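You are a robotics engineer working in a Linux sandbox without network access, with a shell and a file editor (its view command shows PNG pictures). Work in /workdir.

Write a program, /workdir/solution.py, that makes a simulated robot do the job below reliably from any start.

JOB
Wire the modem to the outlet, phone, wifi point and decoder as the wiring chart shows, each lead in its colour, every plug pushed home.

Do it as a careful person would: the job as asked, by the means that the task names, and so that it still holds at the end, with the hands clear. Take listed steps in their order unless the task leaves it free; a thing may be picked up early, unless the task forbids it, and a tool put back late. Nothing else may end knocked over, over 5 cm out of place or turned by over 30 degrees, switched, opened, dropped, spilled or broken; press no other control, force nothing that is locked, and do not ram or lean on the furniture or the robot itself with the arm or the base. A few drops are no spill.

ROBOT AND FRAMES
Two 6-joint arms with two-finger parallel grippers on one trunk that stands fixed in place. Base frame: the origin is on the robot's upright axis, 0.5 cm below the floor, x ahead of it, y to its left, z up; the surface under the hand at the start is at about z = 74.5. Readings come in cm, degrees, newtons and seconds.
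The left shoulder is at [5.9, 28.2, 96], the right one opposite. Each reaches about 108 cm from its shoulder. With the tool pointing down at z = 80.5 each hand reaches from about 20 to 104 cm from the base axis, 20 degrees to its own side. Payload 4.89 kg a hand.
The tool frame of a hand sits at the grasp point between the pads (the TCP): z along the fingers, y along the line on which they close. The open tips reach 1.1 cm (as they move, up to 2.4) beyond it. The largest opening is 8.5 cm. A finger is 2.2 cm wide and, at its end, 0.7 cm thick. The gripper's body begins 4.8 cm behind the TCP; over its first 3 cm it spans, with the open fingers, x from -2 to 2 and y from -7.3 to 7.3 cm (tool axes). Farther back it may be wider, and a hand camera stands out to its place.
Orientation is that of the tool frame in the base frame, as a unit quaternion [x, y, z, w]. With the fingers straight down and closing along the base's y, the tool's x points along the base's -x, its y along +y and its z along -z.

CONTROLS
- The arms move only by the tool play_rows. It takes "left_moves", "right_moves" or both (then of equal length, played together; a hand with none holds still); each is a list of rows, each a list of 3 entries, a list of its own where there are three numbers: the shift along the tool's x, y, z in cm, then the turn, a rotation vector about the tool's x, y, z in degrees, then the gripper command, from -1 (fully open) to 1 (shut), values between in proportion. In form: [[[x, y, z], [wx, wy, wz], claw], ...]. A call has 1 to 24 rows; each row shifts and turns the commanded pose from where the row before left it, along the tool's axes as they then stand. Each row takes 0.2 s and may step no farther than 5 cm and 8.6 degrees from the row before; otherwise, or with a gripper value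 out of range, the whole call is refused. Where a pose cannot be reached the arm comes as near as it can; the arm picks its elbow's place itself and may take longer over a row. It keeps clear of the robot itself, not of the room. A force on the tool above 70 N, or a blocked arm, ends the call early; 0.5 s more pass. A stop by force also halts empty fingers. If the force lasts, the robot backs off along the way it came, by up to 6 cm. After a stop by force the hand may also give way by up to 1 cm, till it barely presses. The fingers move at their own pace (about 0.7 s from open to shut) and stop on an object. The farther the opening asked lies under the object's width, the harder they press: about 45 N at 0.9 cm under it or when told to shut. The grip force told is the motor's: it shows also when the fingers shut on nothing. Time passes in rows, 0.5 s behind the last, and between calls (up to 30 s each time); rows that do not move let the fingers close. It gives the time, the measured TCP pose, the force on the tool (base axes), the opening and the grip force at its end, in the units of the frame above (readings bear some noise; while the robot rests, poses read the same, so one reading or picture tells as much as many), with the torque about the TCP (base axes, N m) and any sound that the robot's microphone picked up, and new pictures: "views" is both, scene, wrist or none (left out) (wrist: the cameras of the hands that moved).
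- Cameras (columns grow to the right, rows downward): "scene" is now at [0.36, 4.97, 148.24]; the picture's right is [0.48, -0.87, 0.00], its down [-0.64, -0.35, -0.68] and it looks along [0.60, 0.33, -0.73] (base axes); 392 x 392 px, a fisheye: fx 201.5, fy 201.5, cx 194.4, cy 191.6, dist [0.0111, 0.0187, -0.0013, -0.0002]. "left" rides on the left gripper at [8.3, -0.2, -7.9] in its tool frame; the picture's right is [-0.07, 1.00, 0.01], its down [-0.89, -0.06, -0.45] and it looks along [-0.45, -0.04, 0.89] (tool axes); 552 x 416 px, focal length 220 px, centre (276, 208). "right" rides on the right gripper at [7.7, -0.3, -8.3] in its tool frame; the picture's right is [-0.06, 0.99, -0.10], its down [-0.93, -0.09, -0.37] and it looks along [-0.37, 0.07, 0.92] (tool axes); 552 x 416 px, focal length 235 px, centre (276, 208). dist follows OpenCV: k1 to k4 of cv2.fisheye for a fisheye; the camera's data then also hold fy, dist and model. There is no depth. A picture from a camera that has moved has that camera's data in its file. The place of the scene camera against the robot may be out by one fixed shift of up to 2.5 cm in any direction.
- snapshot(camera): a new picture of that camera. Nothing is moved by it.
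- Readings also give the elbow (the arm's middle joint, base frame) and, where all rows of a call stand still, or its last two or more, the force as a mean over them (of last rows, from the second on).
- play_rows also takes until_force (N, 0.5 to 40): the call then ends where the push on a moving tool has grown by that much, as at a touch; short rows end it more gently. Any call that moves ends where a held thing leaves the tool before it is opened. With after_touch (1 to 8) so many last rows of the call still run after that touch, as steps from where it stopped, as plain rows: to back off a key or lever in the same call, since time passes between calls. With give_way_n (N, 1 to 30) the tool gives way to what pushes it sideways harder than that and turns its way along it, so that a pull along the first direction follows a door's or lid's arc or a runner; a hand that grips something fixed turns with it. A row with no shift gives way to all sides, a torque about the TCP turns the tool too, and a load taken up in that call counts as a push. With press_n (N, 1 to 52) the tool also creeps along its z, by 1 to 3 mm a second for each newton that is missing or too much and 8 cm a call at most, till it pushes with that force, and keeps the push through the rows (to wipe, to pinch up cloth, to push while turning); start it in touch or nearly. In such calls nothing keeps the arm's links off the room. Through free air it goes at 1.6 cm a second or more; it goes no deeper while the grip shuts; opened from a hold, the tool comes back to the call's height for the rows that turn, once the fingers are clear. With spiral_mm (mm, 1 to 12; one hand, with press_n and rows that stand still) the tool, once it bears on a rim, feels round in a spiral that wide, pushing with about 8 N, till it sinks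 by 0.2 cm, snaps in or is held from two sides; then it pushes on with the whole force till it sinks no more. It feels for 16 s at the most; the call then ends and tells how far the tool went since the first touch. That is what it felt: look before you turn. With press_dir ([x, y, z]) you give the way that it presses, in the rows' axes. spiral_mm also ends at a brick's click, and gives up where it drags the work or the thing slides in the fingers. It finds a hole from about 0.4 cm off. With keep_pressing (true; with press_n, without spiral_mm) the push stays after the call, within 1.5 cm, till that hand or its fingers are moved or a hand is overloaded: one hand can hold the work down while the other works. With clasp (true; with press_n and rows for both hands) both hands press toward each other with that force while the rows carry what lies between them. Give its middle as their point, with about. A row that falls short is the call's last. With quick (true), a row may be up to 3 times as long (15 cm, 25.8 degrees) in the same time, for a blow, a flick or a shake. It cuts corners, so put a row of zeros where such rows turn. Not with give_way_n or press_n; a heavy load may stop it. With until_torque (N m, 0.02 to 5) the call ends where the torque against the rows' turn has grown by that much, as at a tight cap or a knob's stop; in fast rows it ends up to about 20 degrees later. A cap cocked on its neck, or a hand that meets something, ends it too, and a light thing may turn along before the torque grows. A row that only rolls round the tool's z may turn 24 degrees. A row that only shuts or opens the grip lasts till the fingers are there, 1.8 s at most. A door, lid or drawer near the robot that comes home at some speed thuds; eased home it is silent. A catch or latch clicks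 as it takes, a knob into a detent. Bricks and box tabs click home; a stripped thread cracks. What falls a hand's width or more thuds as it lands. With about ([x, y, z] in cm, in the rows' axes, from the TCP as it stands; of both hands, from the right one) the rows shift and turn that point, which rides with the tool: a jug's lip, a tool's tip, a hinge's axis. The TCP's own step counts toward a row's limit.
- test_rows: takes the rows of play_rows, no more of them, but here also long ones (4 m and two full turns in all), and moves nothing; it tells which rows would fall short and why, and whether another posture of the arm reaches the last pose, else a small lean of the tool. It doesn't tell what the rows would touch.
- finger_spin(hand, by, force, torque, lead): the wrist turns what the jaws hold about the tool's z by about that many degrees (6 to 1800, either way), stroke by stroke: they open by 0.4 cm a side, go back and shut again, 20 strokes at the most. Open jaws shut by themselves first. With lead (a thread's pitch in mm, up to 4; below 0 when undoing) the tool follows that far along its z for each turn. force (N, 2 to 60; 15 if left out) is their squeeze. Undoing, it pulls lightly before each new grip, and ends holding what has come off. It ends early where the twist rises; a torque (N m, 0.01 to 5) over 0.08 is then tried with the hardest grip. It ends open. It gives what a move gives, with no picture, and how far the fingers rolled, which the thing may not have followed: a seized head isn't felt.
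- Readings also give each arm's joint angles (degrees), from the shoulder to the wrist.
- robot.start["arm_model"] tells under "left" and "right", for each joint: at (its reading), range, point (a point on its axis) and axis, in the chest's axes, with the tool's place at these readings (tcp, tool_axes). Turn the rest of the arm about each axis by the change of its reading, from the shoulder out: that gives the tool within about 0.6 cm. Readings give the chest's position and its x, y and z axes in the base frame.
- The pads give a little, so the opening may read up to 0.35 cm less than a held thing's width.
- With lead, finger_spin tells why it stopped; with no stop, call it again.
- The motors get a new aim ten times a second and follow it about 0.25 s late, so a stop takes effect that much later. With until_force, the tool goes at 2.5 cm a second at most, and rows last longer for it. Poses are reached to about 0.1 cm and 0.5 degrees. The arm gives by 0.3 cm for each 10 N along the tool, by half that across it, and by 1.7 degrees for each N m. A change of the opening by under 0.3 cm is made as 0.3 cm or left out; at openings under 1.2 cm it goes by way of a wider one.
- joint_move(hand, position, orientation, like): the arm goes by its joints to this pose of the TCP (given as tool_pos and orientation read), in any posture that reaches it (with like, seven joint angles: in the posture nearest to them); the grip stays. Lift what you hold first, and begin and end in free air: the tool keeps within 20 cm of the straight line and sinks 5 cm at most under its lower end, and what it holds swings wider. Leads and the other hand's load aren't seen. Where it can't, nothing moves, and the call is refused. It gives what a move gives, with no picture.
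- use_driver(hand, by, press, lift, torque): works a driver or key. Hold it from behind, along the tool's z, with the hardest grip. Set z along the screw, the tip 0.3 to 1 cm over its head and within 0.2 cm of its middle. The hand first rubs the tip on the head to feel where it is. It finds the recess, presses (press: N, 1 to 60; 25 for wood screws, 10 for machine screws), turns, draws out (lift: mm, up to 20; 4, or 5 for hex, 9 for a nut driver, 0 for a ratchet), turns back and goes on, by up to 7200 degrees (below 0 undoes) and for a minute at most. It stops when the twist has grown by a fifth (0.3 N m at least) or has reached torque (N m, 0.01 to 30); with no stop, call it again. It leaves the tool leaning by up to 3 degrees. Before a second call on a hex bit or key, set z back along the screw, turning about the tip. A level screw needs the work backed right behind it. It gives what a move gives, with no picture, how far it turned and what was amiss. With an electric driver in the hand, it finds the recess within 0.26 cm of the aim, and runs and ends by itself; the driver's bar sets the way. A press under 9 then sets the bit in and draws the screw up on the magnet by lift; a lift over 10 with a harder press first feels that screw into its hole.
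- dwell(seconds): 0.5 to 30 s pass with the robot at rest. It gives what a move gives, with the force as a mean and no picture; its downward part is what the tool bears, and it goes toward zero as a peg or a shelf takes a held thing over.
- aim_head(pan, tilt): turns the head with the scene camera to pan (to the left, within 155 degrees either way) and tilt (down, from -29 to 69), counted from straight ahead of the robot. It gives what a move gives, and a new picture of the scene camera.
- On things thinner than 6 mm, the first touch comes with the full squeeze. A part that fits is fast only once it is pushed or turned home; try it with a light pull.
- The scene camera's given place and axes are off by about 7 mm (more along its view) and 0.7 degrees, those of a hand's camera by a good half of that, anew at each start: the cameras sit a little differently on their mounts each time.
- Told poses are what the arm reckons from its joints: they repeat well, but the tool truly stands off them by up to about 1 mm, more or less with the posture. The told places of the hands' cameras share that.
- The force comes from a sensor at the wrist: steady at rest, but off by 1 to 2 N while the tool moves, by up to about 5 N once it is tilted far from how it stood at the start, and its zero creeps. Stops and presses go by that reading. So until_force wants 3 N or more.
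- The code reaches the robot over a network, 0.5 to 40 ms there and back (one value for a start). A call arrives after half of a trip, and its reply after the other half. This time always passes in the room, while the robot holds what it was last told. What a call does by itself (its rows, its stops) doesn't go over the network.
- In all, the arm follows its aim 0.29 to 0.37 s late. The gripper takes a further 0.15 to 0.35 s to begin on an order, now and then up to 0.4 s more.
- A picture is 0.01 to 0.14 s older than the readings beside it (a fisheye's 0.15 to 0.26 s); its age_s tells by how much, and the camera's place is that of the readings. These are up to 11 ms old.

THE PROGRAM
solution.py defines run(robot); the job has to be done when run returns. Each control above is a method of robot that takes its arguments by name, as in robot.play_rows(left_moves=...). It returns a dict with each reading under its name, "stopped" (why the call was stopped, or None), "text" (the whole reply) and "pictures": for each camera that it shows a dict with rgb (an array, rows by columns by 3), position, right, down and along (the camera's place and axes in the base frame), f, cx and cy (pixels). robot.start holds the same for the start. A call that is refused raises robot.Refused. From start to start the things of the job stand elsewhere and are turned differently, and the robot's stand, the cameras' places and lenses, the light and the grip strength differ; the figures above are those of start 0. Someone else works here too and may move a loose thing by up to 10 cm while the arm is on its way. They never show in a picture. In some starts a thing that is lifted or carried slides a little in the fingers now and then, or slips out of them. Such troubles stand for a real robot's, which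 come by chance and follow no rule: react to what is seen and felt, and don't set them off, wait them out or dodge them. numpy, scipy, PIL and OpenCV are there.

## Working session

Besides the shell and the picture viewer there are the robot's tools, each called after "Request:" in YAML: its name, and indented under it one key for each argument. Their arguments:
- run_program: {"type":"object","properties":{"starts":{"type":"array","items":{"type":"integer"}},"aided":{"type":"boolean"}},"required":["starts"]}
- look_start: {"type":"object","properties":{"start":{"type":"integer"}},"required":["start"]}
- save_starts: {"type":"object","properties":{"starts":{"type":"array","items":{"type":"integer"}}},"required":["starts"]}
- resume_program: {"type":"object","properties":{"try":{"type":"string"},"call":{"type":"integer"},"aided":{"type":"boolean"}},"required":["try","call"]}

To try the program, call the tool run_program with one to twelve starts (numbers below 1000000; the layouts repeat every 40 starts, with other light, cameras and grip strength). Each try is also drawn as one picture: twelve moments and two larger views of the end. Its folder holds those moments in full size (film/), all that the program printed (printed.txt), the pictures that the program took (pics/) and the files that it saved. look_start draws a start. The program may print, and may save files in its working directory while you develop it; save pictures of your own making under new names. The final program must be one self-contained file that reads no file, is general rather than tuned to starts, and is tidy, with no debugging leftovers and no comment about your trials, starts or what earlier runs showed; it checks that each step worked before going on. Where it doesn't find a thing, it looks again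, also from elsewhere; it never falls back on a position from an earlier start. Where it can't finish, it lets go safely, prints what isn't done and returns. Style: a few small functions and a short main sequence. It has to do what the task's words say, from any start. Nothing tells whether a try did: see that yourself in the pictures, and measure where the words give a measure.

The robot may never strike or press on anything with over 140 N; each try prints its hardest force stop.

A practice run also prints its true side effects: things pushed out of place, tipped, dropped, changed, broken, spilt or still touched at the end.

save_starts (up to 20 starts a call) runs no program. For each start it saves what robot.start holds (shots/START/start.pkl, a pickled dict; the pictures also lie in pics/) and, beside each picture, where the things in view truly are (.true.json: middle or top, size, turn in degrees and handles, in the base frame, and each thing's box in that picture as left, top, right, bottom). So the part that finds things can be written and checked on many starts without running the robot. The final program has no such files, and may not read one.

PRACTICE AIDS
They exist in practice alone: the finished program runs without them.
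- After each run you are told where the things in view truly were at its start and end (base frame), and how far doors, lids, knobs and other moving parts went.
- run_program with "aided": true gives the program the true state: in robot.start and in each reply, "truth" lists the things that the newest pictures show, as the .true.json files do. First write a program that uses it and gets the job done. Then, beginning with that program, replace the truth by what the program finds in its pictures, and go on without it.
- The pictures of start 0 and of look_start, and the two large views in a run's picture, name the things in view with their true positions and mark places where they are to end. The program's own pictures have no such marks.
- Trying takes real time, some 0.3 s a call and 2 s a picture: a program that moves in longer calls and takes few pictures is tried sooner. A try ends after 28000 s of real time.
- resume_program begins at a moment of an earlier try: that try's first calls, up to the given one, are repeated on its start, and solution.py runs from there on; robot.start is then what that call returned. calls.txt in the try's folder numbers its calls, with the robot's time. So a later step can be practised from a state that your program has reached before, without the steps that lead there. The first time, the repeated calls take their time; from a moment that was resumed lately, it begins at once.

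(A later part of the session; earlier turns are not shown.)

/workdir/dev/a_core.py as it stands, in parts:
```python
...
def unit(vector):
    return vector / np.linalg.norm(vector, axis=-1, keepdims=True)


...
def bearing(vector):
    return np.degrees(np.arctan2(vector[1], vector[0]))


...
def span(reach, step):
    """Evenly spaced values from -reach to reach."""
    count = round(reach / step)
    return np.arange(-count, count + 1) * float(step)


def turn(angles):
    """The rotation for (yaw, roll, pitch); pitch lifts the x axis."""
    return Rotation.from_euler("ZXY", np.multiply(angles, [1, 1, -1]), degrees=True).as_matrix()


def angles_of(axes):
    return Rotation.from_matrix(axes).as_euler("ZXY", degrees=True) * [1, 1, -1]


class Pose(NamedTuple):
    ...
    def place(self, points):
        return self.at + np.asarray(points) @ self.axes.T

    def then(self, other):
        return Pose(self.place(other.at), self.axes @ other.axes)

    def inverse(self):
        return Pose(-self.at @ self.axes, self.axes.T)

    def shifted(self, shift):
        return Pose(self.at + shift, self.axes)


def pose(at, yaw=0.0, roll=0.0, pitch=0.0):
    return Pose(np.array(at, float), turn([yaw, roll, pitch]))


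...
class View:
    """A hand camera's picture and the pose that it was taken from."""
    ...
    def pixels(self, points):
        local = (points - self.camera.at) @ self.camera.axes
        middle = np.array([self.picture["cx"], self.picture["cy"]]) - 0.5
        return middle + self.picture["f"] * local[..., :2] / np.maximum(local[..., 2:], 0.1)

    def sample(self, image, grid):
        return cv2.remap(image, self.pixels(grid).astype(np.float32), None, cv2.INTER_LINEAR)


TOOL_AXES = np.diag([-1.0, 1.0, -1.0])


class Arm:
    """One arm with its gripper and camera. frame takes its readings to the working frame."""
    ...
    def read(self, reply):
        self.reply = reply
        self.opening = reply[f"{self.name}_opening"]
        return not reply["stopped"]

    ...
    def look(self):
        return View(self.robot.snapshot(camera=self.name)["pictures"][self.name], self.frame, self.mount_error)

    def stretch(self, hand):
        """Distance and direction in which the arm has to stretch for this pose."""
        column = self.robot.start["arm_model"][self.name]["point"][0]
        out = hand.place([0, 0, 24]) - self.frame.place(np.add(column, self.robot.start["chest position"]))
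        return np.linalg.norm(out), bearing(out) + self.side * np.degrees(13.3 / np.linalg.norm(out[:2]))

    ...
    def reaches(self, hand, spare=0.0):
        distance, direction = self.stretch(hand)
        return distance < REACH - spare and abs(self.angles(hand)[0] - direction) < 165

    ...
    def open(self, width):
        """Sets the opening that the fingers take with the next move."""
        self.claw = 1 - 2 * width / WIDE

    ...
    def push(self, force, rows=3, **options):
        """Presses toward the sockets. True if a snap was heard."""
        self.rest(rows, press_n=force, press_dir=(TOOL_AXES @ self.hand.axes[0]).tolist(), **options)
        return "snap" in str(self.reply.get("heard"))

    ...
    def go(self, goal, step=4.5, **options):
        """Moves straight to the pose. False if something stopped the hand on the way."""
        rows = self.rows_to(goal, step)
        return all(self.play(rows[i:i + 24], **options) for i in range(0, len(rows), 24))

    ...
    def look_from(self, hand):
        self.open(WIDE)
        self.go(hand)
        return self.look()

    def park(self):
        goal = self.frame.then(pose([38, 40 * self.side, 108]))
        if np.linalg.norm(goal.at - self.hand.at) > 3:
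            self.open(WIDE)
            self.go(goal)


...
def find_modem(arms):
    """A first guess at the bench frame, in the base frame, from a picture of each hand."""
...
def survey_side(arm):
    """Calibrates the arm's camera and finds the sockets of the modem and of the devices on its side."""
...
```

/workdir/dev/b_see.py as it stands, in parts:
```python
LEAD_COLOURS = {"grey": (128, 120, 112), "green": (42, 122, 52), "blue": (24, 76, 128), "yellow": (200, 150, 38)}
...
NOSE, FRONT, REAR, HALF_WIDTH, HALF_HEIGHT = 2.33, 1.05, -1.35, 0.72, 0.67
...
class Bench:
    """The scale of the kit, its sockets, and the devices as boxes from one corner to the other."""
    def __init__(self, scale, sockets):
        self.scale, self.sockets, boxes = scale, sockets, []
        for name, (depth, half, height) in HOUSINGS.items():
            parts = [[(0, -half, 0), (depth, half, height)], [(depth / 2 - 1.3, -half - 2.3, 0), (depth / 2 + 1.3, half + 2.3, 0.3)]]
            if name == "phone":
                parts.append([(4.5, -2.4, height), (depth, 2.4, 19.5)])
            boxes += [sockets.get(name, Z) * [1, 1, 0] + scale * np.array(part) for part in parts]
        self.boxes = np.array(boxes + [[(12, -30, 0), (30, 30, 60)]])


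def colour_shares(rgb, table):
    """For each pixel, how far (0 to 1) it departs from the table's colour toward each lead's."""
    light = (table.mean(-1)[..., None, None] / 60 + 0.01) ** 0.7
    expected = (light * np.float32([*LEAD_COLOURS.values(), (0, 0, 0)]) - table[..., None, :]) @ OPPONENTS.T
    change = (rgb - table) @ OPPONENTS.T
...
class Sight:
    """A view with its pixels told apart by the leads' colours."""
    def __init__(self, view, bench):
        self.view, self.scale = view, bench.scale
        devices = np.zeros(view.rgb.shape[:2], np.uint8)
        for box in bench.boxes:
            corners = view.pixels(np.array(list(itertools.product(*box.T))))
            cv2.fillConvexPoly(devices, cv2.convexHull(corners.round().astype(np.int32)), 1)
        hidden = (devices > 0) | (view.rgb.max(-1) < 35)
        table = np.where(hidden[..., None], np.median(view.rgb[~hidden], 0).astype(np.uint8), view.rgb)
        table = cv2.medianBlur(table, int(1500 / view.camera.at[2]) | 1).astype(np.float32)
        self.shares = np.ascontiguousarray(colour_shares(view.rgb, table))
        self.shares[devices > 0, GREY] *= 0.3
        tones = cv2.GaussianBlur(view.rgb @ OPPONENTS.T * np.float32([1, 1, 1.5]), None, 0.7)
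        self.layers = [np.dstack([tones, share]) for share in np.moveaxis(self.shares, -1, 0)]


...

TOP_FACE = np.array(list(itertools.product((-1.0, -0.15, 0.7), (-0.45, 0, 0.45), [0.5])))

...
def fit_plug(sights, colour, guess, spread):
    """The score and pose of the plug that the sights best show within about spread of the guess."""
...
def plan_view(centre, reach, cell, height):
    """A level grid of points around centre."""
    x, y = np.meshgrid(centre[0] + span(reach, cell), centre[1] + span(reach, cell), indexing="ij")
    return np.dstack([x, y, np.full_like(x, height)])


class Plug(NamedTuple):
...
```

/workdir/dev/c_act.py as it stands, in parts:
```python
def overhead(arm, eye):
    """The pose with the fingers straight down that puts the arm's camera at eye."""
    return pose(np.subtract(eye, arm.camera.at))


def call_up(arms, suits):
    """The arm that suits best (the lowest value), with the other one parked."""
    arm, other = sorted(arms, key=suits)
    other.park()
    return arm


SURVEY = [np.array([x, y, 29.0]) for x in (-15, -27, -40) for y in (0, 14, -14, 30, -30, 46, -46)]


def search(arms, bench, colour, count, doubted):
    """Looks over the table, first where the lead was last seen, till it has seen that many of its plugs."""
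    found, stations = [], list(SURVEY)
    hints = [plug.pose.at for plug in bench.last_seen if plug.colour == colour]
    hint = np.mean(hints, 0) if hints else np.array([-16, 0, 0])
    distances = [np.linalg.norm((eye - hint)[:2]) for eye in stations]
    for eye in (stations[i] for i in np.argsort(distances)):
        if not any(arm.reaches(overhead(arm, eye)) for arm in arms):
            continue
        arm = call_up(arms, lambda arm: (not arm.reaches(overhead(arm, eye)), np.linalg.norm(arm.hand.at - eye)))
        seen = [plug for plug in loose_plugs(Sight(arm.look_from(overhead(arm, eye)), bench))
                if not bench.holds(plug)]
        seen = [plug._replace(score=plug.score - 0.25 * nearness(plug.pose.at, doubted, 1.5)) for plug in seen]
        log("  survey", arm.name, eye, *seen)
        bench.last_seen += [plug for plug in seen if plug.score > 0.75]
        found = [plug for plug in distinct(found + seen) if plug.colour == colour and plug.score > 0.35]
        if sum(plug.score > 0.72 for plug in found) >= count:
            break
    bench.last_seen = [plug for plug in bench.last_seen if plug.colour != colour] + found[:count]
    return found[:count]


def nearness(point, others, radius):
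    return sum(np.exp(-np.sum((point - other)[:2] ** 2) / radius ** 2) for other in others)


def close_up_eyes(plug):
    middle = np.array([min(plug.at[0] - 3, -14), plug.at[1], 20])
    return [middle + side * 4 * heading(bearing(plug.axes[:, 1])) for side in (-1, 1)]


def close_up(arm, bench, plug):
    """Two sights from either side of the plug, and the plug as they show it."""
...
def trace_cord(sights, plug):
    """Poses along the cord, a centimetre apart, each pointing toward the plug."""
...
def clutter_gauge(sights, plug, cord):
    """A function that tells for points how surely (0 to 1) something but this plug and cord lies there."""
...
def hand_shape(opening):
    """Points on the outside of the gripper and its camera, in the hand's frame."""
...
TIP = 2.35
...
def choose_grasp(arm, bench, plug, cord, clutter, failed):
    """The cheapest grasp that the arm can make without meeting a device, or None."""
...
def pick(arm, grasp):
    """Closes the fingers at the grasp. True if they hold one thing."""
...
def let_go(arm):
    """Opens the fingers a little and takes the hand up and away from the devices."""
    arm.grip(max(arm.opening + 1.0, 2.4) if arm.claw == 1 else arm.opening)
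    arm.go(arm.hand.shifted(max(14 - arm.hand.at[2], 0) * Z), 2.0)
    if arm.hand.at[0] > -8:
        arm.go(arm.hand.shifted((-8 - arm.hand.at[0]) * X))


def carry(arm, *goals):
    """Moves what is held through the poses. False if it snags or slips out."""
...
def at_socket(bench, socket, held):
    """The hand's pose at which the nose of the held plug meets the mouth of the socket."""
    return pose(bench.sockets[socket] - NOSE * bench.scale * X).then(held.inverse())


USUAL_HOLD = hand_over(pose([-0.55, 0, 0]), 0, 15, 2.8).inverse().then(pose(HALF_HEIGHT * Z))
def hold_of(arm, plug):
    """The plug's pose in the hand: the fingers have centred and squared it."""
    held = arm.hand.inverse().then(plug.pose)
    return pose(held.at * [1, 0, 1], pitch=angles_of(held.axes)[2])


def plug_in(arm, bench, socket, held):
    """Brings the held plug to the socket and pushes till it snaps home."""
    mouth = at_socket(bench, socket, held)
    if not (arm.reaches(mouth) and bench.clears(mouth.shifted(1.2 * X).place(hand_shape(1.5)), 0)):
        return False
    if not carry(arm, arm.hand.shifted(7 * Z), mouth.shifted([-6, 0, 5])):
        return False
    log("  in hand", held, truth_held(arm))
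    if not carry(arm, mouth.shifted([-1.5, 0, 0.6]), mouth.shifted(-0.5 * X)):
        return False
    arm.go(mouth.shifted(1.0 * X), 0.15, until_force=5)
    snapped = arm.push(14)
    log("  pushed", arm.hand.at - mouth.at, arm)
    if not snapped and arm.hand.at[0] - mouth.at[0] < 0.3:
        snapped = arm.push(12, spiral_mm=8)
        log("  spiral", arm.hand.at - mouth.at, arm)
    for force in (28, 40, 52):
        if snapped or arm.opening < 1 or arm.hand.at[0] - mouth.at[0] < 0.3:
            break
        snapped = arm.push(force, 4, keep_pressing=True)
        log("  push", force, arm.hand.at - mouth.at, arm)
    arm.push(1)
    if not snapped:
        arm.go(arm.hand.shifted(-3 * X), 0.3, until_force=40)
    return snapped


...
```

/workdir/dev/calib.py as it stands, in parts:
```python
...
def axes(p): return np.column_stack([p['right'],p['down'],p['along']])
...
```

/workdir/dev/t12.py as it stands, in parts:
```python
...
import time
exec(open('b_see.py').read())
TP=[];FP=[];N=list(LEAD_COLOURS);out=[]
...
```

```bash
cd /workdir/dev; python3 - <<'E'
s=open('c_act.py').read()
s=s[:s.index('def plug_in')]+'''def push_home(arm, mouth):
    """Pushes the held plug in from the socket's mouth, feeling for the way if need be. True once it snaps."""
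    snapped = arm.push(14)
    log("  pushed", arm.hand.at - mouth.at, arm)
    if not snapped and arm.hand.at[0] - mouth.at[0] < 0.3:
        snapped = arm.push(12, spiral_mm=8)
        log("  spiral", arm.hand.at - mouth.at, arm)
    for force in (28, 40, 52):
        if snapped or arm.opening < 1 or arm.hand.at[0] - mouth.at[0] < 0.3:
            break
        snapped = arm.push(force, 4, keep_pressing=True)
        log("  push", force, arm.hand.at - mouth.at, arm)
    arm.push(1)
    return snapped


def plug_in(arm, bench, socket, held):
    """Brings the held plug to the socket and pushes it home. If that fails, the plug is drawn back."""
    mouth = at_socket(bench, socket, held)
    if not (arm.reaches(mouth) and bench.clears(mouth.shifted(1.2 * X).place(hand_shape(1.5)), 0)):
        return False
    if not carry(arm, arm.hand.shifted(7 * Z), mouth.shifted([-6, 0, 5])):
        return False
    log("  in hand", held, truth_held(arm))
    if not carry(arm, mouth.shifted([-1.5, 0, 0.6]), mouth.shifted(-0.5 * X)):
        return False
    arm.go(mouth.shifted(X), 0.15, until_force=5)
    if push_home(arm, mouth):
        return True
    arm.go(arm.hand.shifted(-3 * X), 0.3, until_force=40)
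    return False


def clear_spots(bench, plug, clutter, socket):
    """Poses to which the plug can be moved, the freest and handiest first."""
    anchor = plug.pose.place([-14, 0, 0])
    places = corners(np.arange(-32, -10, 1.5), span(42, 1.5), [plug.pose.at[2]])
    spots = [pose(at, bearing(at - anchor)) for at in places]
    moved = np.linalg.norm(places - plug.pose.at, axis=1)
    costs = (4 * clutter(np.array([spot.place(corners(span(3.6, 0.4), span(3.6, 0.4), [0])) for spot in spots])).mean(1)
             + 0.01 * abs(moved - 8) + 0.2 * np.maximum(5 - moved, 0) + 0.004 * abs(places - bench.sockets[socket])[:, 1]
             + 0.1 * np.maximum(13 - np.linalg.norm(places - anchor, axis=1), 0))
    for end in bench.home.intersection(WIRING[plug.colour]):
        costs += 0.3 * np.maximum(np.linalg.norm(places - bench.sockets[end], axis=1) - 34, 0)
    return [spots[index] for index in np.argsort(costs)]


def shift_plug(arm, takers, plug, grasp, spots):
    """Moves the plug to a clear spot where one of the takers can get it, or tows it out by its cord."""
    hold = plug.pose.inverse().then(grasp.hand)
    if np.linalg.norm(hold.at[:2]) > 10:
        way = unit(unit((grasp.hand.at - plug.pose.at) * [1, 1, 0]) - 1.2 * X)
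        goals = (grasp.hand.shifted(way * far) for far in (14, 10, 6))
    else:
        goals = (spot.then(hold) for spot in spots if abs(bearing(spot.axes[:, 0])) < 135
                 and any(taker.reaches(spot.then(USUAL_HOLD.inverse()), 7) for taker in takers))
    goal = next(filter(arm.reaches, goals), grasp.hand)
    log("  shift to", goal)
    if carry(arm, arm.hand.shifted(4 * Z), goal.shifted(4 * Z)):
        arm.go(goal.shifted(0.3 * Z), 0.5, until_force=5)


def next_end(bench, plugs, sockets, failed):
    """The plug to take next and its socket, paired and ordered so that the cord need not cross itself."""
    if len(plugs) < 2:
        return plugs[0], sockets[0]
    left = plugs[0].pose.axes[:, 1] + plugs[1].pose.axes[:, 1]
    pairs = zip(sorted(plugs, key=lambda plug: plug.pose.at @ left), sorted(sockets, key=lambda name: bench.sockets[name][1]))
    return max(pairs, key=lambda pair: pair[0].pose.at[0] - 20 * int(nearness(pair[0].pose.at, failed, 10) / 2))


def arm_for(arms, bench, plug, socket):
    """The arm that can best take the plug and, if possible, bring it to the socket."""
    def suits(arm):
        hand = plug.pose.then(USUAL_HOLD.inverse())
        takes = arm.reaches(hand.shifted(8 * Z)) and all(arm.reaches(overhead(arm, eye)) for eye in close_up_eyes(plug.pose))
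        return not (takes and arm.reaches(at_socket(bench, socket, USUAL_HOLD))), not takes, arm.stretch(hand)[0]
    return call_up(arms, suits)


def plug_in_socket(arms, bench, colour, socket):
    """Looks at the socket. Gives the arm that looked and the plug of that colour in it, or None."""
    arm = call_up(arms, lambda arm: (not arm.reaches(at_socket(bench, socket, USUAL_HOLD)), arm.hand.at[2]))
    sight = Sight(arm.look_from(overhead(arm, bench.sockets[socket] + [-13, 0, 17])), bench)
    plug = Plug(*fit_plug([sight], colour, pose(bench.sockets[socket] - 1.4 * X), [0.5, 0.1, 0, 4, 0, 0]), colour)
    log("  socket", socket, plug)
    return arm, plug if plug.score > 0.45 else None


def wire(arms, bench, colour):
    """Plugs in both ends of a lead."""
    doubted, failed = [], []
    for _ in range(16):
        sockets = [name for name in WIRING[colour] if name not in bench.home]
        plugs = sockets and search(arms, bench, colour, len(sockets), doubted)
        if not plugs:
            return
        rough, socket = next_end(bench, plugs, sockets, failed)
        arm = arm_for(arms, bench, rough, socket)
        log("TRY", socket, arm.name, arm.reply["t"])
        sights, plug = close_up(arm, bench, rough)
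        if plug.score < 0.75 - 0.15 * nearness(rough.pose.at, doubted, 1.5):
            doubted.append(rough.pose.at)
            continue
        cord = trace_cord(sights, plug)
        clutter = clutter_gauge(sights, plug, cord)
        grasp = choose_grasp(arm, bench, plug, cord, clutter, failed)
        log_picture(sights, plug, cord, grasp)
        if grasp is None:
            failed += [plug.pose.at] * 3
            continue
        failed.append(grasp.hand.place([0, 0, -TIP]))
        if pick(arm, grasp):
            square = grasp.pluggable and abs(arm.opening - 2 * HALF_WIDTH * bench.scale) < 0.15
            if square and plug_in(arm, bench, socket, hold_of(arm, plug)):
                bench.home.add(socket)
            elif arm.opening > 0.1:
                takers = [other for other in arms if other.reaches(at_socket(bench, socket, USUAL_HOLD))]
                shift_plug(arm, takers, plug, grasp, clear_spots(bench, plug, clutter, socket))
        let_go(arm)


def measure_bench(arms):
    guess, scales, sockets = find_modem(arms), [], {}
    for arm in arms:
        arm.frame = guess.inverse()
    for arm, other in (arms, arms[::-1]):
        other.park()
        scale, found = survey_side(arm)
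        scales.append(scale)
        sockets.update(found)
    return Bench(np.mean(scales), sockets)


def run(robot):
    arms = [Arm(robot, "left", 1), Arm(robot, "right", -1)]
    bench = measure_bench(arms)
    for colour in range(len(WIRING)):
        wire(arms, bench, colour)
    for socket in sorted(bench.sockets, key=lambda name: bench.sockets[name][1]):
        plug_in_socket(arms, bench, next(c for c, ends in enumerate(WIRING) if socket in ends), socket)
    for arm in arms:
        arm.park()
    log_end(arms, bench)
'''
s=s.replace("\n\nSURVEY =",'\n\nWIRING = [("DSL", "outlet"), ("PHONE", "phone"), ("LAN 1", "wifi point"), ("LAN 2", "decoder")]\nSURVEY =')
open('c_act.py','w').write(s)
s=open('b_see.py').read()
s=s.replace('''        self.boxes = np.array(boxes + [[(12, -30, 0), (30, 30, 60)]])
''','''        self.boxes = np.array(boxes + [[(12, -30, 0), (30, 30, 60)]])
        self.home, self.last_seen = set(), []

    def clears(self, points, margin=0.25):
        points = np.reshape(points, (-1, 1, 3))
        return not ((points > self.boxes[:, 0] - margin) & (points < self.boxes[:, 1] + margin)).all(-1).any()
''')
s=s.replace('''            corners = view.pixels(np.array(list(itertools.product(*box.T))))
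            cv2.fillConvexPoly(devices, cv2.convexHull(corners.round().astype(np.int32)), 1)
''','''            view.fill(devices, corners(*box.T), 1)
''')
s=s.replace("np.array(list(itertools.product((-1.0, -0.15, 0.7), (-0.45, 0, 0.45), [0.5])))","corners((-1.0, -0.15, 0.7), (-0.45, 0, 0.45), [0.5])")
open('b_see.py','w').write(s)
s=open('c_act.py').read().replace("if not bench.holds(plug)]","if bench.clears(plug.pose.at, 0.3)]"); open('c_act.py','w').write(s)
s=open('a_core.py').read()
s=s.replace('''def turn(angles):''','''def corners(xs, ys, zs):
    return np.array(list(itertools.product(xs, ys, zs)), float)


def turn(angles):''')
s=s.replace('''None, cv2.INTER_LINEAR)
''','''None, cv2.INTER_LINEAR)

    def fill(self, image, points, value):
        """Paints the outline of the solid that these points span."""
        cv2.fillConvexPoly(image, cv2.convexHull(self.pixels(points).round().astype(np.int32)), value)
''')
open('a_core.py','w').write(s)
E
cat > z_dev.py <<'E'


# ---- development only ----
import pickle, traceback
np.set_printoptions(suppress=True,precision=2,linewidth=200)
LOG=[]; SHOTS=[]; TRUTH=[]; PICS=[]; NAMES=list(LEAD_COLOURS)
def fmt(x):
    if isinstance(x,Plug):
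        t=[(np.linalg.norm(p.at-x.pose.at),p) for n,p in TRUTH if n==NAMES[x.colour]]
        e=''
        if t:
            d,p=min(t,key=lambda a:a[0]); e='(ok)' if d<.25 and p.axes[:,0]@x.pose.axes[:,0]>.995 else f'(true {fmt(p)})' if d<2 else '(FALSE)'
        return f'{NAMES[x.colour]}:{x.score:.2f}@{fmt(x.pose)}{e}'
    if isinstance(x,Pose):
        return ','.join(f'{v:.2f}' for v in x.at)+'/'+','.join(f'{v:.0f}' for v in angles_of(x.axes))
    if isinstance(x,Arm):
        return f"{fmt(x.hand)} F{x.force.round().astype(int)} op{x.opening} {x.reply.get('heard') or ''} {str(x.reply['stopped'] or '')[:90]}"
    return f'{x:.2f}' if isinstance(x,(float,np.floating)) else str(x)
def log(*a): LOG.append(' '.join(map(fmt,a)))
def _look(self):
    r=self.robot.snapshot(camera=self.name); p=r['pictures'][self.name]
    TRUTH[:]=[(t['name'].split()[0],self.frame.then(pose(t['centre'],t['yaw']+90,0,t['tilt']-90))) for t in r.get('truth',[]) if t['name'].endswith('plug')]
    SHOTS.append(dict(arm=self.name,frame=tuple(self.frame),err=tuple(self.mount_error),hand=tuple(self.hand),opening=self.opening,truth=[(n,tuple(q)) for n,q in TRUTH],line=len(LOG),t=r.get('t')))
    return View(p,self.frame,self.mount_error)
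Arm.look=_look
def truth_held(arm):
    arm.look()
    return min((arm.hand.inverse().then(p) for n,p in TRUTH),key=lambda p:np.linalg.norm(p.at),default=None)
def log_picture(sights,plug,cord,grasp):
    v=sights[0].view; g=plan_view(plug.pose.at,12,.08,.6)[::-1,::-1]
    im=v.sample(v.rgb,g)[...,::-1].copy(); px=lambda p:tuple(int(round(c)) for c in ((g[0,0]-p)/.08)[1::-1])
    for c in cord: cv2.circle(im,px(c.at),1,(255,0,255),-1)
    cv2.line(im,px(plug.pose.at),px(plug.pose.place([2.3,0,0])),(0,0,255))
    if grasp:
        for s in (-1,1): cv2.polylines(im,[np.int32([px(grasp.hand.place([x,s*(grasp.opening/2+y),-TIP])) for x,y in ((-1.1,0),(1.1,0),(1.1,.7),(-1.1,.7))])],True,(255,255,0))
    cv2.putText(im,f'{len(PICS)} {NAMES[plug.colour]} {plug.score:.2f}',(3,14),0,.5,(255,255,255)); PICS.append(im); log('  picture',len(PICS)-1)
def log_end(arms,bench):
    global BENCH; BENCH=(bench.scale,bench.sockets)
    print('missing',set(bench.sockets)-bench.home,'tries',sum(l.startswith('TRY') for l in LOG))
_run=run; BENCH=None
def run(robot):
    try: _run(robot)
    except Exception: print(traceback.format_exc()[-700:])
    open('log.txt','w').write('\n'.join(LOG)+'\n'); pickle.dump((SHOTS,BENCH),open('shots.pkl','wb'))
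    if PICS:
        P=PICS+[PICS[0]*0]*(-len(PICS)%5); cv2.imwrite('grasps.jpg',np.vstack([np.hstack(P[i:i+5]) for i in range(0,len(P),5)]))
E
cat > build.sh <<'E'
cd /workdir/dev; cat a_core.py b_see.py c_act.py z_dev.py > ../solution.py; cd ..; python3 -c "import solution"
E
sh build.sh
```

```text
(no output)
```

Request:
run_program:
  starts: [1,2,7,26]
  aided: true

```text
start 1: the program ran to its end; ended at 1538 s after 750 calls; force stops 0; side effects: none; picture: runs/010_start1/film.png
truly, at the start (base frame, cm): grey lead middle [74.9, -15.4, 73.5]; grey plug middle [74.3, 0.7, 73.8], turned -7.0 degrees; grey plug middle [83.3, -4.0, 73.8], turned -16.0 degrees; green lead middle [64.7, 23.5, 73.5]; green plug middle [67.8, 9.2, 73.8], turned -159.0 degrees; green plug middle [71.9, 10.8, 73.8], turned -159.0 degrees; blue lead middle [65.8, -3.8, 73.5]; blue plug middle [57.4, 8.2, 73.8], turned 27.0 degrees; blue plug middle [61.3, 10.2, 73.8], turned 27.0 degrees; yellow lead middle [64.6, 40.2, 73.5]; yellow plug middle [68.3, 25.3, 73.8], turned -160.0 degrees; yellow plug middle [76.3, 30.9, 73.8], turned -140.0 degrees
truly, at the end (base frame, cm): grey lead middle [64.9, 12.6, 74.6]; grey plug middle [57.6, 17.2, 74.3], turned 71.0 degrees; grey plug middle [81.3, 18.8, 76.5], turned -78.0 degrees; green lead middle [68.7, 18.3, 75.3]; green plug middle [82.1, 14.9, 76.5], turned -79.0 degrees; green plug middle [78.2, 33.9, 76.6], turned -76.0 degrees; blue lead middle [75.2, -8.1, 74.6]; blue plug middle [82.8, 11.0, 76.6], turned -78.0 degrees; blue plug middle [89.4, -22.9, 76.6], turned -79.0 degrees; yellow lead middle [72.1, 1.9, 74.8]; yellow plug middle [83.6, 7.1, 76.6], turned -80.0 degrees
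missing {'outlet'} tries 26

start 2: the program ran to its end; ended at 717 s after 367 calls; force stops 0; side effects: none; picture: runs/010_start2/film.png
truly, at the start (base frame, cm): grey lead middle [66.9, -28.3, 74.4]; grey plug middle [62.8, -13.4, 74.8], turned 0.0 degrees; grey plug middle [73.3, -14.4, 74.8], turned 4.0 degrees; green lead middle [61.8, 25.5, 74.5]; green plug middle [60.8, 10.4, 74.8], turned -172.0 degrees; green plug middle [65.6, 11.7, 74.8], turned -180.0 degrees; blue lead middle [46.7, -14.7, 74.4]; blue plug middle [54.1, -1.8, 74.8], turned -42.0 degrees; blue plug middle [57.4, -4.7, 74.8], turned -40.0 degrees; yellow lead middle [66.9, 15.0, 74.4]; yellow plug middle [60.6, 1.3, 74.8], turned 169.0 degrees; yellow plug middle [73.0, 0.4, 74.8], turned -149.0 degrees
truly, at the end (base frame, cm): grey lead middle [67.5, 16.5, 75.9]; grey plug middle [80.7, 30.0, 77.7], turned -93.0 degrees; grey plug middle [78.8, 0.8, 77.6], turned -95.0 degrees; green lead middle [66.4, 24.7, 75.0]; green plug middle [60.8, 10.5, 74.8], turned 178.0 degrees; green plug middle [79.9, 16.0, 77.7], turned -94.0 degrees; blue lead middle [68.3, -24.2, 76.1]; blue plug middle [76.0, -41.8, 77.7], turned -95.0 degrees; yellow lead middle [63.5, -17.6, 76.0]; yellow plug middle [77.0, -26.9, 77.6], turned -94.0 degrees
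missing {'PHONE'} tries 10

start 7: the program ran to its end; ended at 640 s after 308 calls; force stops 0; side effects: none; picture: runs/010_start7/film.png
truly, at the start (base frame, cm): grey lead middle [62.3, -46.0, 74.3]; grey plug middle [60.4, -32.3, 74.6], turned 25.0 degrees; grey plug middle [66.6, -31.6, 74.6], turned -6.0 degrees; green lead middle [62.3, 1.7, 74.3]; green plug middle [52.6, -9.1, 74.6], turned 153.0 degrees; green plug middle [57.3, -12.3, 74.6], turned 145.0 degrees; blue lead middle [52.5, -33.7, 74.3]; blue plug middle [56.5, -19.3, 74.6], turned -11.0 degrees; blue plug middle [63.7, -23.8, 74.6], turned -39.0 degrees; yellow lead middle [73.8, -3.1, 74.3]; yellow plug middle [64.3, -13.0, 74.6], turned 146.0 degrees; yellow plug middle [67.9, -17.5, 74.6], turned 150.0 degrees
truly, at the end (base frame, cm): grey lead middle [71.2, 0.0, 75.5]; grey plug middle [86.6, 10.7, 77.4], turned -104.0 degrees; grey plug middle [79.4, -17.8, 77.4], turned -105.0 degrees; green lead middle [67.2, -10.3, 75.8]; green plug middle [78.3, -21.7, 77.4], turned -104.0 degrees; green plug middle [83.2, -2.8, 77.4], turned -103.0 degrees; blue lead middle [64.6, -40.2, 75.9]; blue plug middle [77.4, -25.6, 77.4], turned -104.0 degrees; yellow lead middle [60.8, -33.7, 75.7]; yellow plug middle [72.5, -44.5, 77.4], turned -105.0 degrees; yellow plug middle [76.4, -29.5, 77.4], turned -104.0 degrees
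missing set() tries 12

start 26: the program ran to its end; ended at 624 s after 318 calls; force stops 0; side effects: none; picture: runs/010_start26/film.png
truly, at the start (base frame, cm): grey lead middle [77.5, -29.9, 75.0]; grey plug middle [72.9, -16.0, 75.4], turned 19.0 degrees; grey plug middle [77.3, -15.3, 75.4], turned 14.0 degrees; green lead middle [48.9, 15.1, 75.0]; green plug middle [53.3, 0.2, 75.4], turned -145.0 degrees; green plug middle [61.7, 6.9, 75.4], turned -140.0 degrees; blue lead middle [55.3, -27.3, 75.0]; blue plug middle [63.4, -13.7, 75.4], turned -39.0 degrees; blue plug middle [69.0, -22.2, 75.4], turned -46.0 degrees; yellow lead middle [72.5, 20.5, 75.0]; yellow plug middle [63.7, 9.2, 75.4], turned 158.0 degrees; yellow plug middle [69.5, 5.3, 75.4], turned 161.0 degrees
truly, at the end (base frame, cm): grey lead middle [67.5, 14.0, 77.0]; grey plug middle [78.2, 31.6, 78.1], turned -84.0 degrees; grey plug middle [80.5, 2.3, 78.2], turned -85.0 degrees; green lead middle [66.4, 7.0, 76.3]; green plug middle [79.3, 17.6, 78.1], turned -85.0 degrees; blue lead middle [71.2, -23.7, 76.3]; blue plug middle [83.6, -40.2, 78.1], turned -86.0 degrees; yellow lead middle [68.0, -18.0, 76.4]; yellow plug middle [82.5, -25.2, 78.2], turned -86.0 degrees
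missing set() tries 13
```

```bash
cd /workdir; grep -v survey runs/010_start1/log.txt | sed -n 8,62p | cut -c1-190; grep -n -A14 "TRY phone" runs/010_start2/log.txt | cut -c1-330
```

```text
TRY DSL right 66.20
  close right grey:0.85@-3.54,-16.82,0.67/64,0,-0(ok) grey:0.87@-3.50,-16.82,0.60/61,0,-6(true -3.53,-16.78,0.69/63,0,-0) False
  grasp 0.14 0.14 -4.30,-18.36,2.74/64,0,30 2.10 True 22
  picture 0
  gripped -4.23,-18.39,2.73/64,-0,30 F[0 0 1] op1.43  
  in hand 0.46,0.00,-2.64/-0,0,-30 0.48,-0.01,-2.57/0,0,-30
  pushed [ 0.59 -0.02  0.  ] -3.46,5.96,5.49/0,0,30 F[-7 -4  1] op1.43  
  push 28 [1.03 0.01 0.05] -3.01,5.99,5.54/-0,-0,29 F[-19  -7   2] op1.43  
  push 40 [1.31 0.02 0.05] -2.74,6.00,5.54/-0,-0,28 F[-40 -10   4] op1.43 snap 
TRY outlet left 74.90
  close left grey:0.70@-2.18,1.65,0.67/26,0,-0(true -2.22,1.69,0.78/-6,0,-0) grey:0.71@-2.25,1.63,0.77/26,0,-2(true -2.22,1.69,0.78/-6,0,-0) False
TRY outlet left 235.10
  close left grey:0.30@-22.75,-2.22,0.67/-6,0,-0(FALSE) grey:0.33@-22.11,-2.22,1.26/-5,0,8(FALSE) True
TRY outlet left 325.90
  close left grey:0.57@-2.17,1.64,0.67/26,0,-0(true -2.22,1.69,0.78/-6,0,-0) grey:0.57@-2.22,1.63,0.73/26,0,-3(true -2.22,1.69,0.78/-6,0,-0) False
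TRY outlet left 431.10
  close left grey:0.31@-22.26,-2.23,0.67/-6,0,-0(FALSE) grey:0.31@-22.30,-2.24,0.71/-4,0,-11(FALSE) False
TRY outlet left 528.90
  close left grey:0.25@-22.30,-2.94,0.67/-154,0,-0(FALSE) grey:0.26@-22.62,-2.89,1.08/-158,0,12(FALSE) False
TRY outlet left 628.70
  close left grey:0.21@3.26,10.00,0.67/14,0,-0(FALSE) grey:0.28@2.53,10.33,2.22/12,0,-8(FALSE) True
TRY outlet left 722.90
  close left grey:0.60@-2.15,1.67,0.67/27,0,-0(true -2.22,1.69,0.78/-6,0,-0) grey:0.62@-2.27,1.65,0.82/26,0,-1(true -2.22,1.69,0.78/-6,0,-0) False
  grasp 0.06 0.06 -3.19,1.14,2.70/27,0,15 2.80 True 9
  picture 1
  gripped -3.16,1.17,2.74/27,0,15 F[ 0 -1  0] op1.33  
  in hand 0.54,-0.00,-2.29/-0,0,-15 0.46,-0.02,-2.16/-140,-10,11
  pushed [ 0.19  0.02 -0.01] -3.39,35.55,5.54/-0,-0,15 F[-13   1   2] op1.33  
  spiral [ 0.21 -0.14 -0.32] -3.37,35.39,5.23/-0,-0,15 F[-10  -2   3] op1.33  
  shift to -22.40,8.01,2.70/121,0,15
TRY outlet left 826.20
  close left grey:0.59@-22.21,10.55,0.67/165,0,-0(true -22.31,10.37,1.58/-128,0,-29) grey:0.77@-22.17,10.35,1.62/157,0,-29(true -22.31,10.37,1.58/-128,0,-29) True
  grasp 0.57 0.68 -22.05,10.19,2.59/129,0,5 3.55 False 16
  picture 2
  gripped -22.08,10.20,2.60/129,-0,5 F[0 0 3] op1.27  
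  shift to -27.18,24.96,2.38/105,13,31
TRY outlet left 865.50
  close left grey:0.70@-18.39,17.20,0.67/107,0,-0(true -18.61,17.18,1.28/115,0,-17) grey:0.81@-18.47,17.20,0.98/98,0,-23(true -18.61,17.18,1.28/115,0,-17) True
  grasp 0.06 0.22 -18.32,16.09,3.17/98,-0,15 2.80 True 10
  picture 3
  gripped -18.29,16.10,3.16/98,0,15 F[ 0 -1  1] op1.95  
TRY outlet left 891.10
  close left grey:0.71@-18.25,17.27,0.67/106,0,-0(true -18.50,17.26,1.28/115,0,-17) grey:0.80@-18.34,17.27,0.92/97,0,-23(true -18.50,17.26,1.28/115,0,-17) True
  grasp 0.06 0.51 -18.20,16.17,3.11/97,0,15 2.80 True 10
  picture 4
  gripped -18.23,16.18,3.09/97,0,15 F[ 0 -1  1] op1.95  
TRY outlet left 916.20
  close left grey:0.78@-18.14,17.28,0.67/106,0,-0(true -18.40,17.24,1.28/112,0,-15) grey:0.86@-18.22,17.25,0.96/98,0,-18(true -18.40,17.24,1.28/112,0,-15) True
  grasp 0.43 0.70 -17.59,13.83,2.59/106,0,5 1.90 False 10
  picture 5
  gripped -17.54,13.79,2.89/106,-0,5 F[0 0 1] op0.31  
  shift to -23.08,23.46,1.42/117,-3,23
TRY outlet left 952.00
  close left grey:0.75@-21.15,21.82,0.67/127,0,-0(true -21.46,21.82,1.68/133,0,-14) grey:0.88@-21.48,21.74,1.74/121,0,-16(true -21.46,21.82,1.68/133,0,-14) True
  grasp 0.06 0.06 -20.90,20.77,3.86/121,-0,15 2.80 True 25
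37:TRY phone left 207.50
38-  close left green:0.99@-15.08,16.33,0.70/-88,0,-0(ok) green:0.99@-15.09,16.34,0.71/-87,0,-2(ok) False
39-  grasp 0.10 0.33 -15.13,17.48,2.70/-88,0,15 2.10 True 23
40-  picture 3
41-  gripped -15.21,17.52,3.16/-87,-0,15 F[-2 -1  1] op1.48  
42-  in hand 0.52,0.00,-2.69/-0,0,-15 0.58,-0.04,-2.54/-1,-0,-14
43-  pushed [ 0.8  -0.01 -0.02] -2.82,21.50,6.02/0,0,14 F[-8 -2  0] op1.48  
44-  push 28 [ 1.36 -0.   -0.  ] -2.26,21.51,6.04/0,0,14 F[-17   0   1] op1.48 snap 
45-  survey left [-15.  14.  29.] yellow:0.92@-7.05,5.50,0.70/-58,0,-0(ok) yellow:0.81@-19.10,5.61,0.70/-106,0,-0(ok) grey:0.78@-17.93,15.06,0.70/-53,0,-0(FALSE) grey:0.59@-9.27,8.54,0.70/141,0,-0(FALSE) grey:0.54@-13.06,31.02,0.70/45,0,-0(FALSE) grey:0.53@-0.62,5.46,0.70/-3,0,-0(FALSE) grey:0.37@9.23,15.72,0.70/-165,0,-0(FALSE)
46-  survey left [-27.  14.  29.] blue:1.10@-26.21,6.23,0.70/64,0,-0(ok) yellow:0.86@-6.99,5.47,0.70/-56,0,-0(ok) yellow:0.79@-19.02,5.56,0.70/-106,0,-0(ok) grey:0.64@-15.83,28.12,0.70/-132,0,-0(FALSE) green:0.60@-18.44,16.34,0.70/-72,0,-0(ok)
47-  survey left [-15.  30.  29.] yellow:0.78@-19.13,5.57,0.70/-106,0,-0(ok) green:0.68@-18.51,16.46,0.70/-71,0,-0(true -18.45,16.22,0.83/-73,0,-0) yellow:0.60@-6.99,5.47,0.70/-57,0,-0(ok) grey:0.52@-14.58,29.93,0.70/60,0,-0(FALSE) grey:0.27@6.12,31.00,0.70/-169,0,-0(FALSE)
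48-  survey left [-15.   0.  29.] yellow:1.05@-6.99,5.54,0.70/-57,0,-0(ok) yellow:0.98@-19.07,5.69,0.70/-107,0,-0(ok) green:0.66@-18.44,16.37,0.70/-73,0,-0(ok) blue:0.62@-24.63,5.82,0.70/75,0,-0(ok) grey:0.51@-20.94,23.07,0.70/-128,0,-0(FALSE) grey:0.30@3.72,-10.52,0.70/-23,0,-0(FALSE)
49-  survey left [-27.  30.  29.] blue:1.07@-26.25,6.09,0.70/63,0,-0(true -26.11,6.30,0.83/64,0,-0) yellow:0.68@-19.01,5.53,0.70/-106,0,-0(ok) grey:0.66@-17.39,14.37,0.70/146,0,-0(FALSE) grey:0.53@-9.59,8.20,0.70/-42,0,-0(FALSE) grey:0.48@-13.43,30.54,0.70/-149,0,-0(FALSE) green:0.47@-19.00,17.12,0.70/124,0,-0(true -18.45,16.22,
50-  survey left [-27.   0.  29.] blue:1.17@-26.19,6.32,0.70/64,0,-0(ok) yellow:1.02@-18.98,5.70,0.70/-106,0,-0(ok) yellow:0.99@-6.97,5.56,0.70/-59,0,-0(ok) green:0.58@-18.52,16.34,0.70/-75,0,-0(ok) grey:0.57@-21.03,23.13,0.70/-131,0,-0(FALSE) grey:0.40@-24.34,7.09,0.70/90,0,-0(FALSE)
51-  survey left [-40.  14.  29.] blue:1.06@-26.17,6.19,0.70/66,0,-0(ok) yellow:0.88@-18.94,5.56,0.70/-108,0,-0(ok) grey:0.52@-16.12,-0.69,0.70/155,0,-0(FALSE) grey:0.52@-17.63,15.76,0.70/-49,0,-0(FALSE) grey:0.51@-17.31,26.64,0.70/40,0,-0(FALSE)
```

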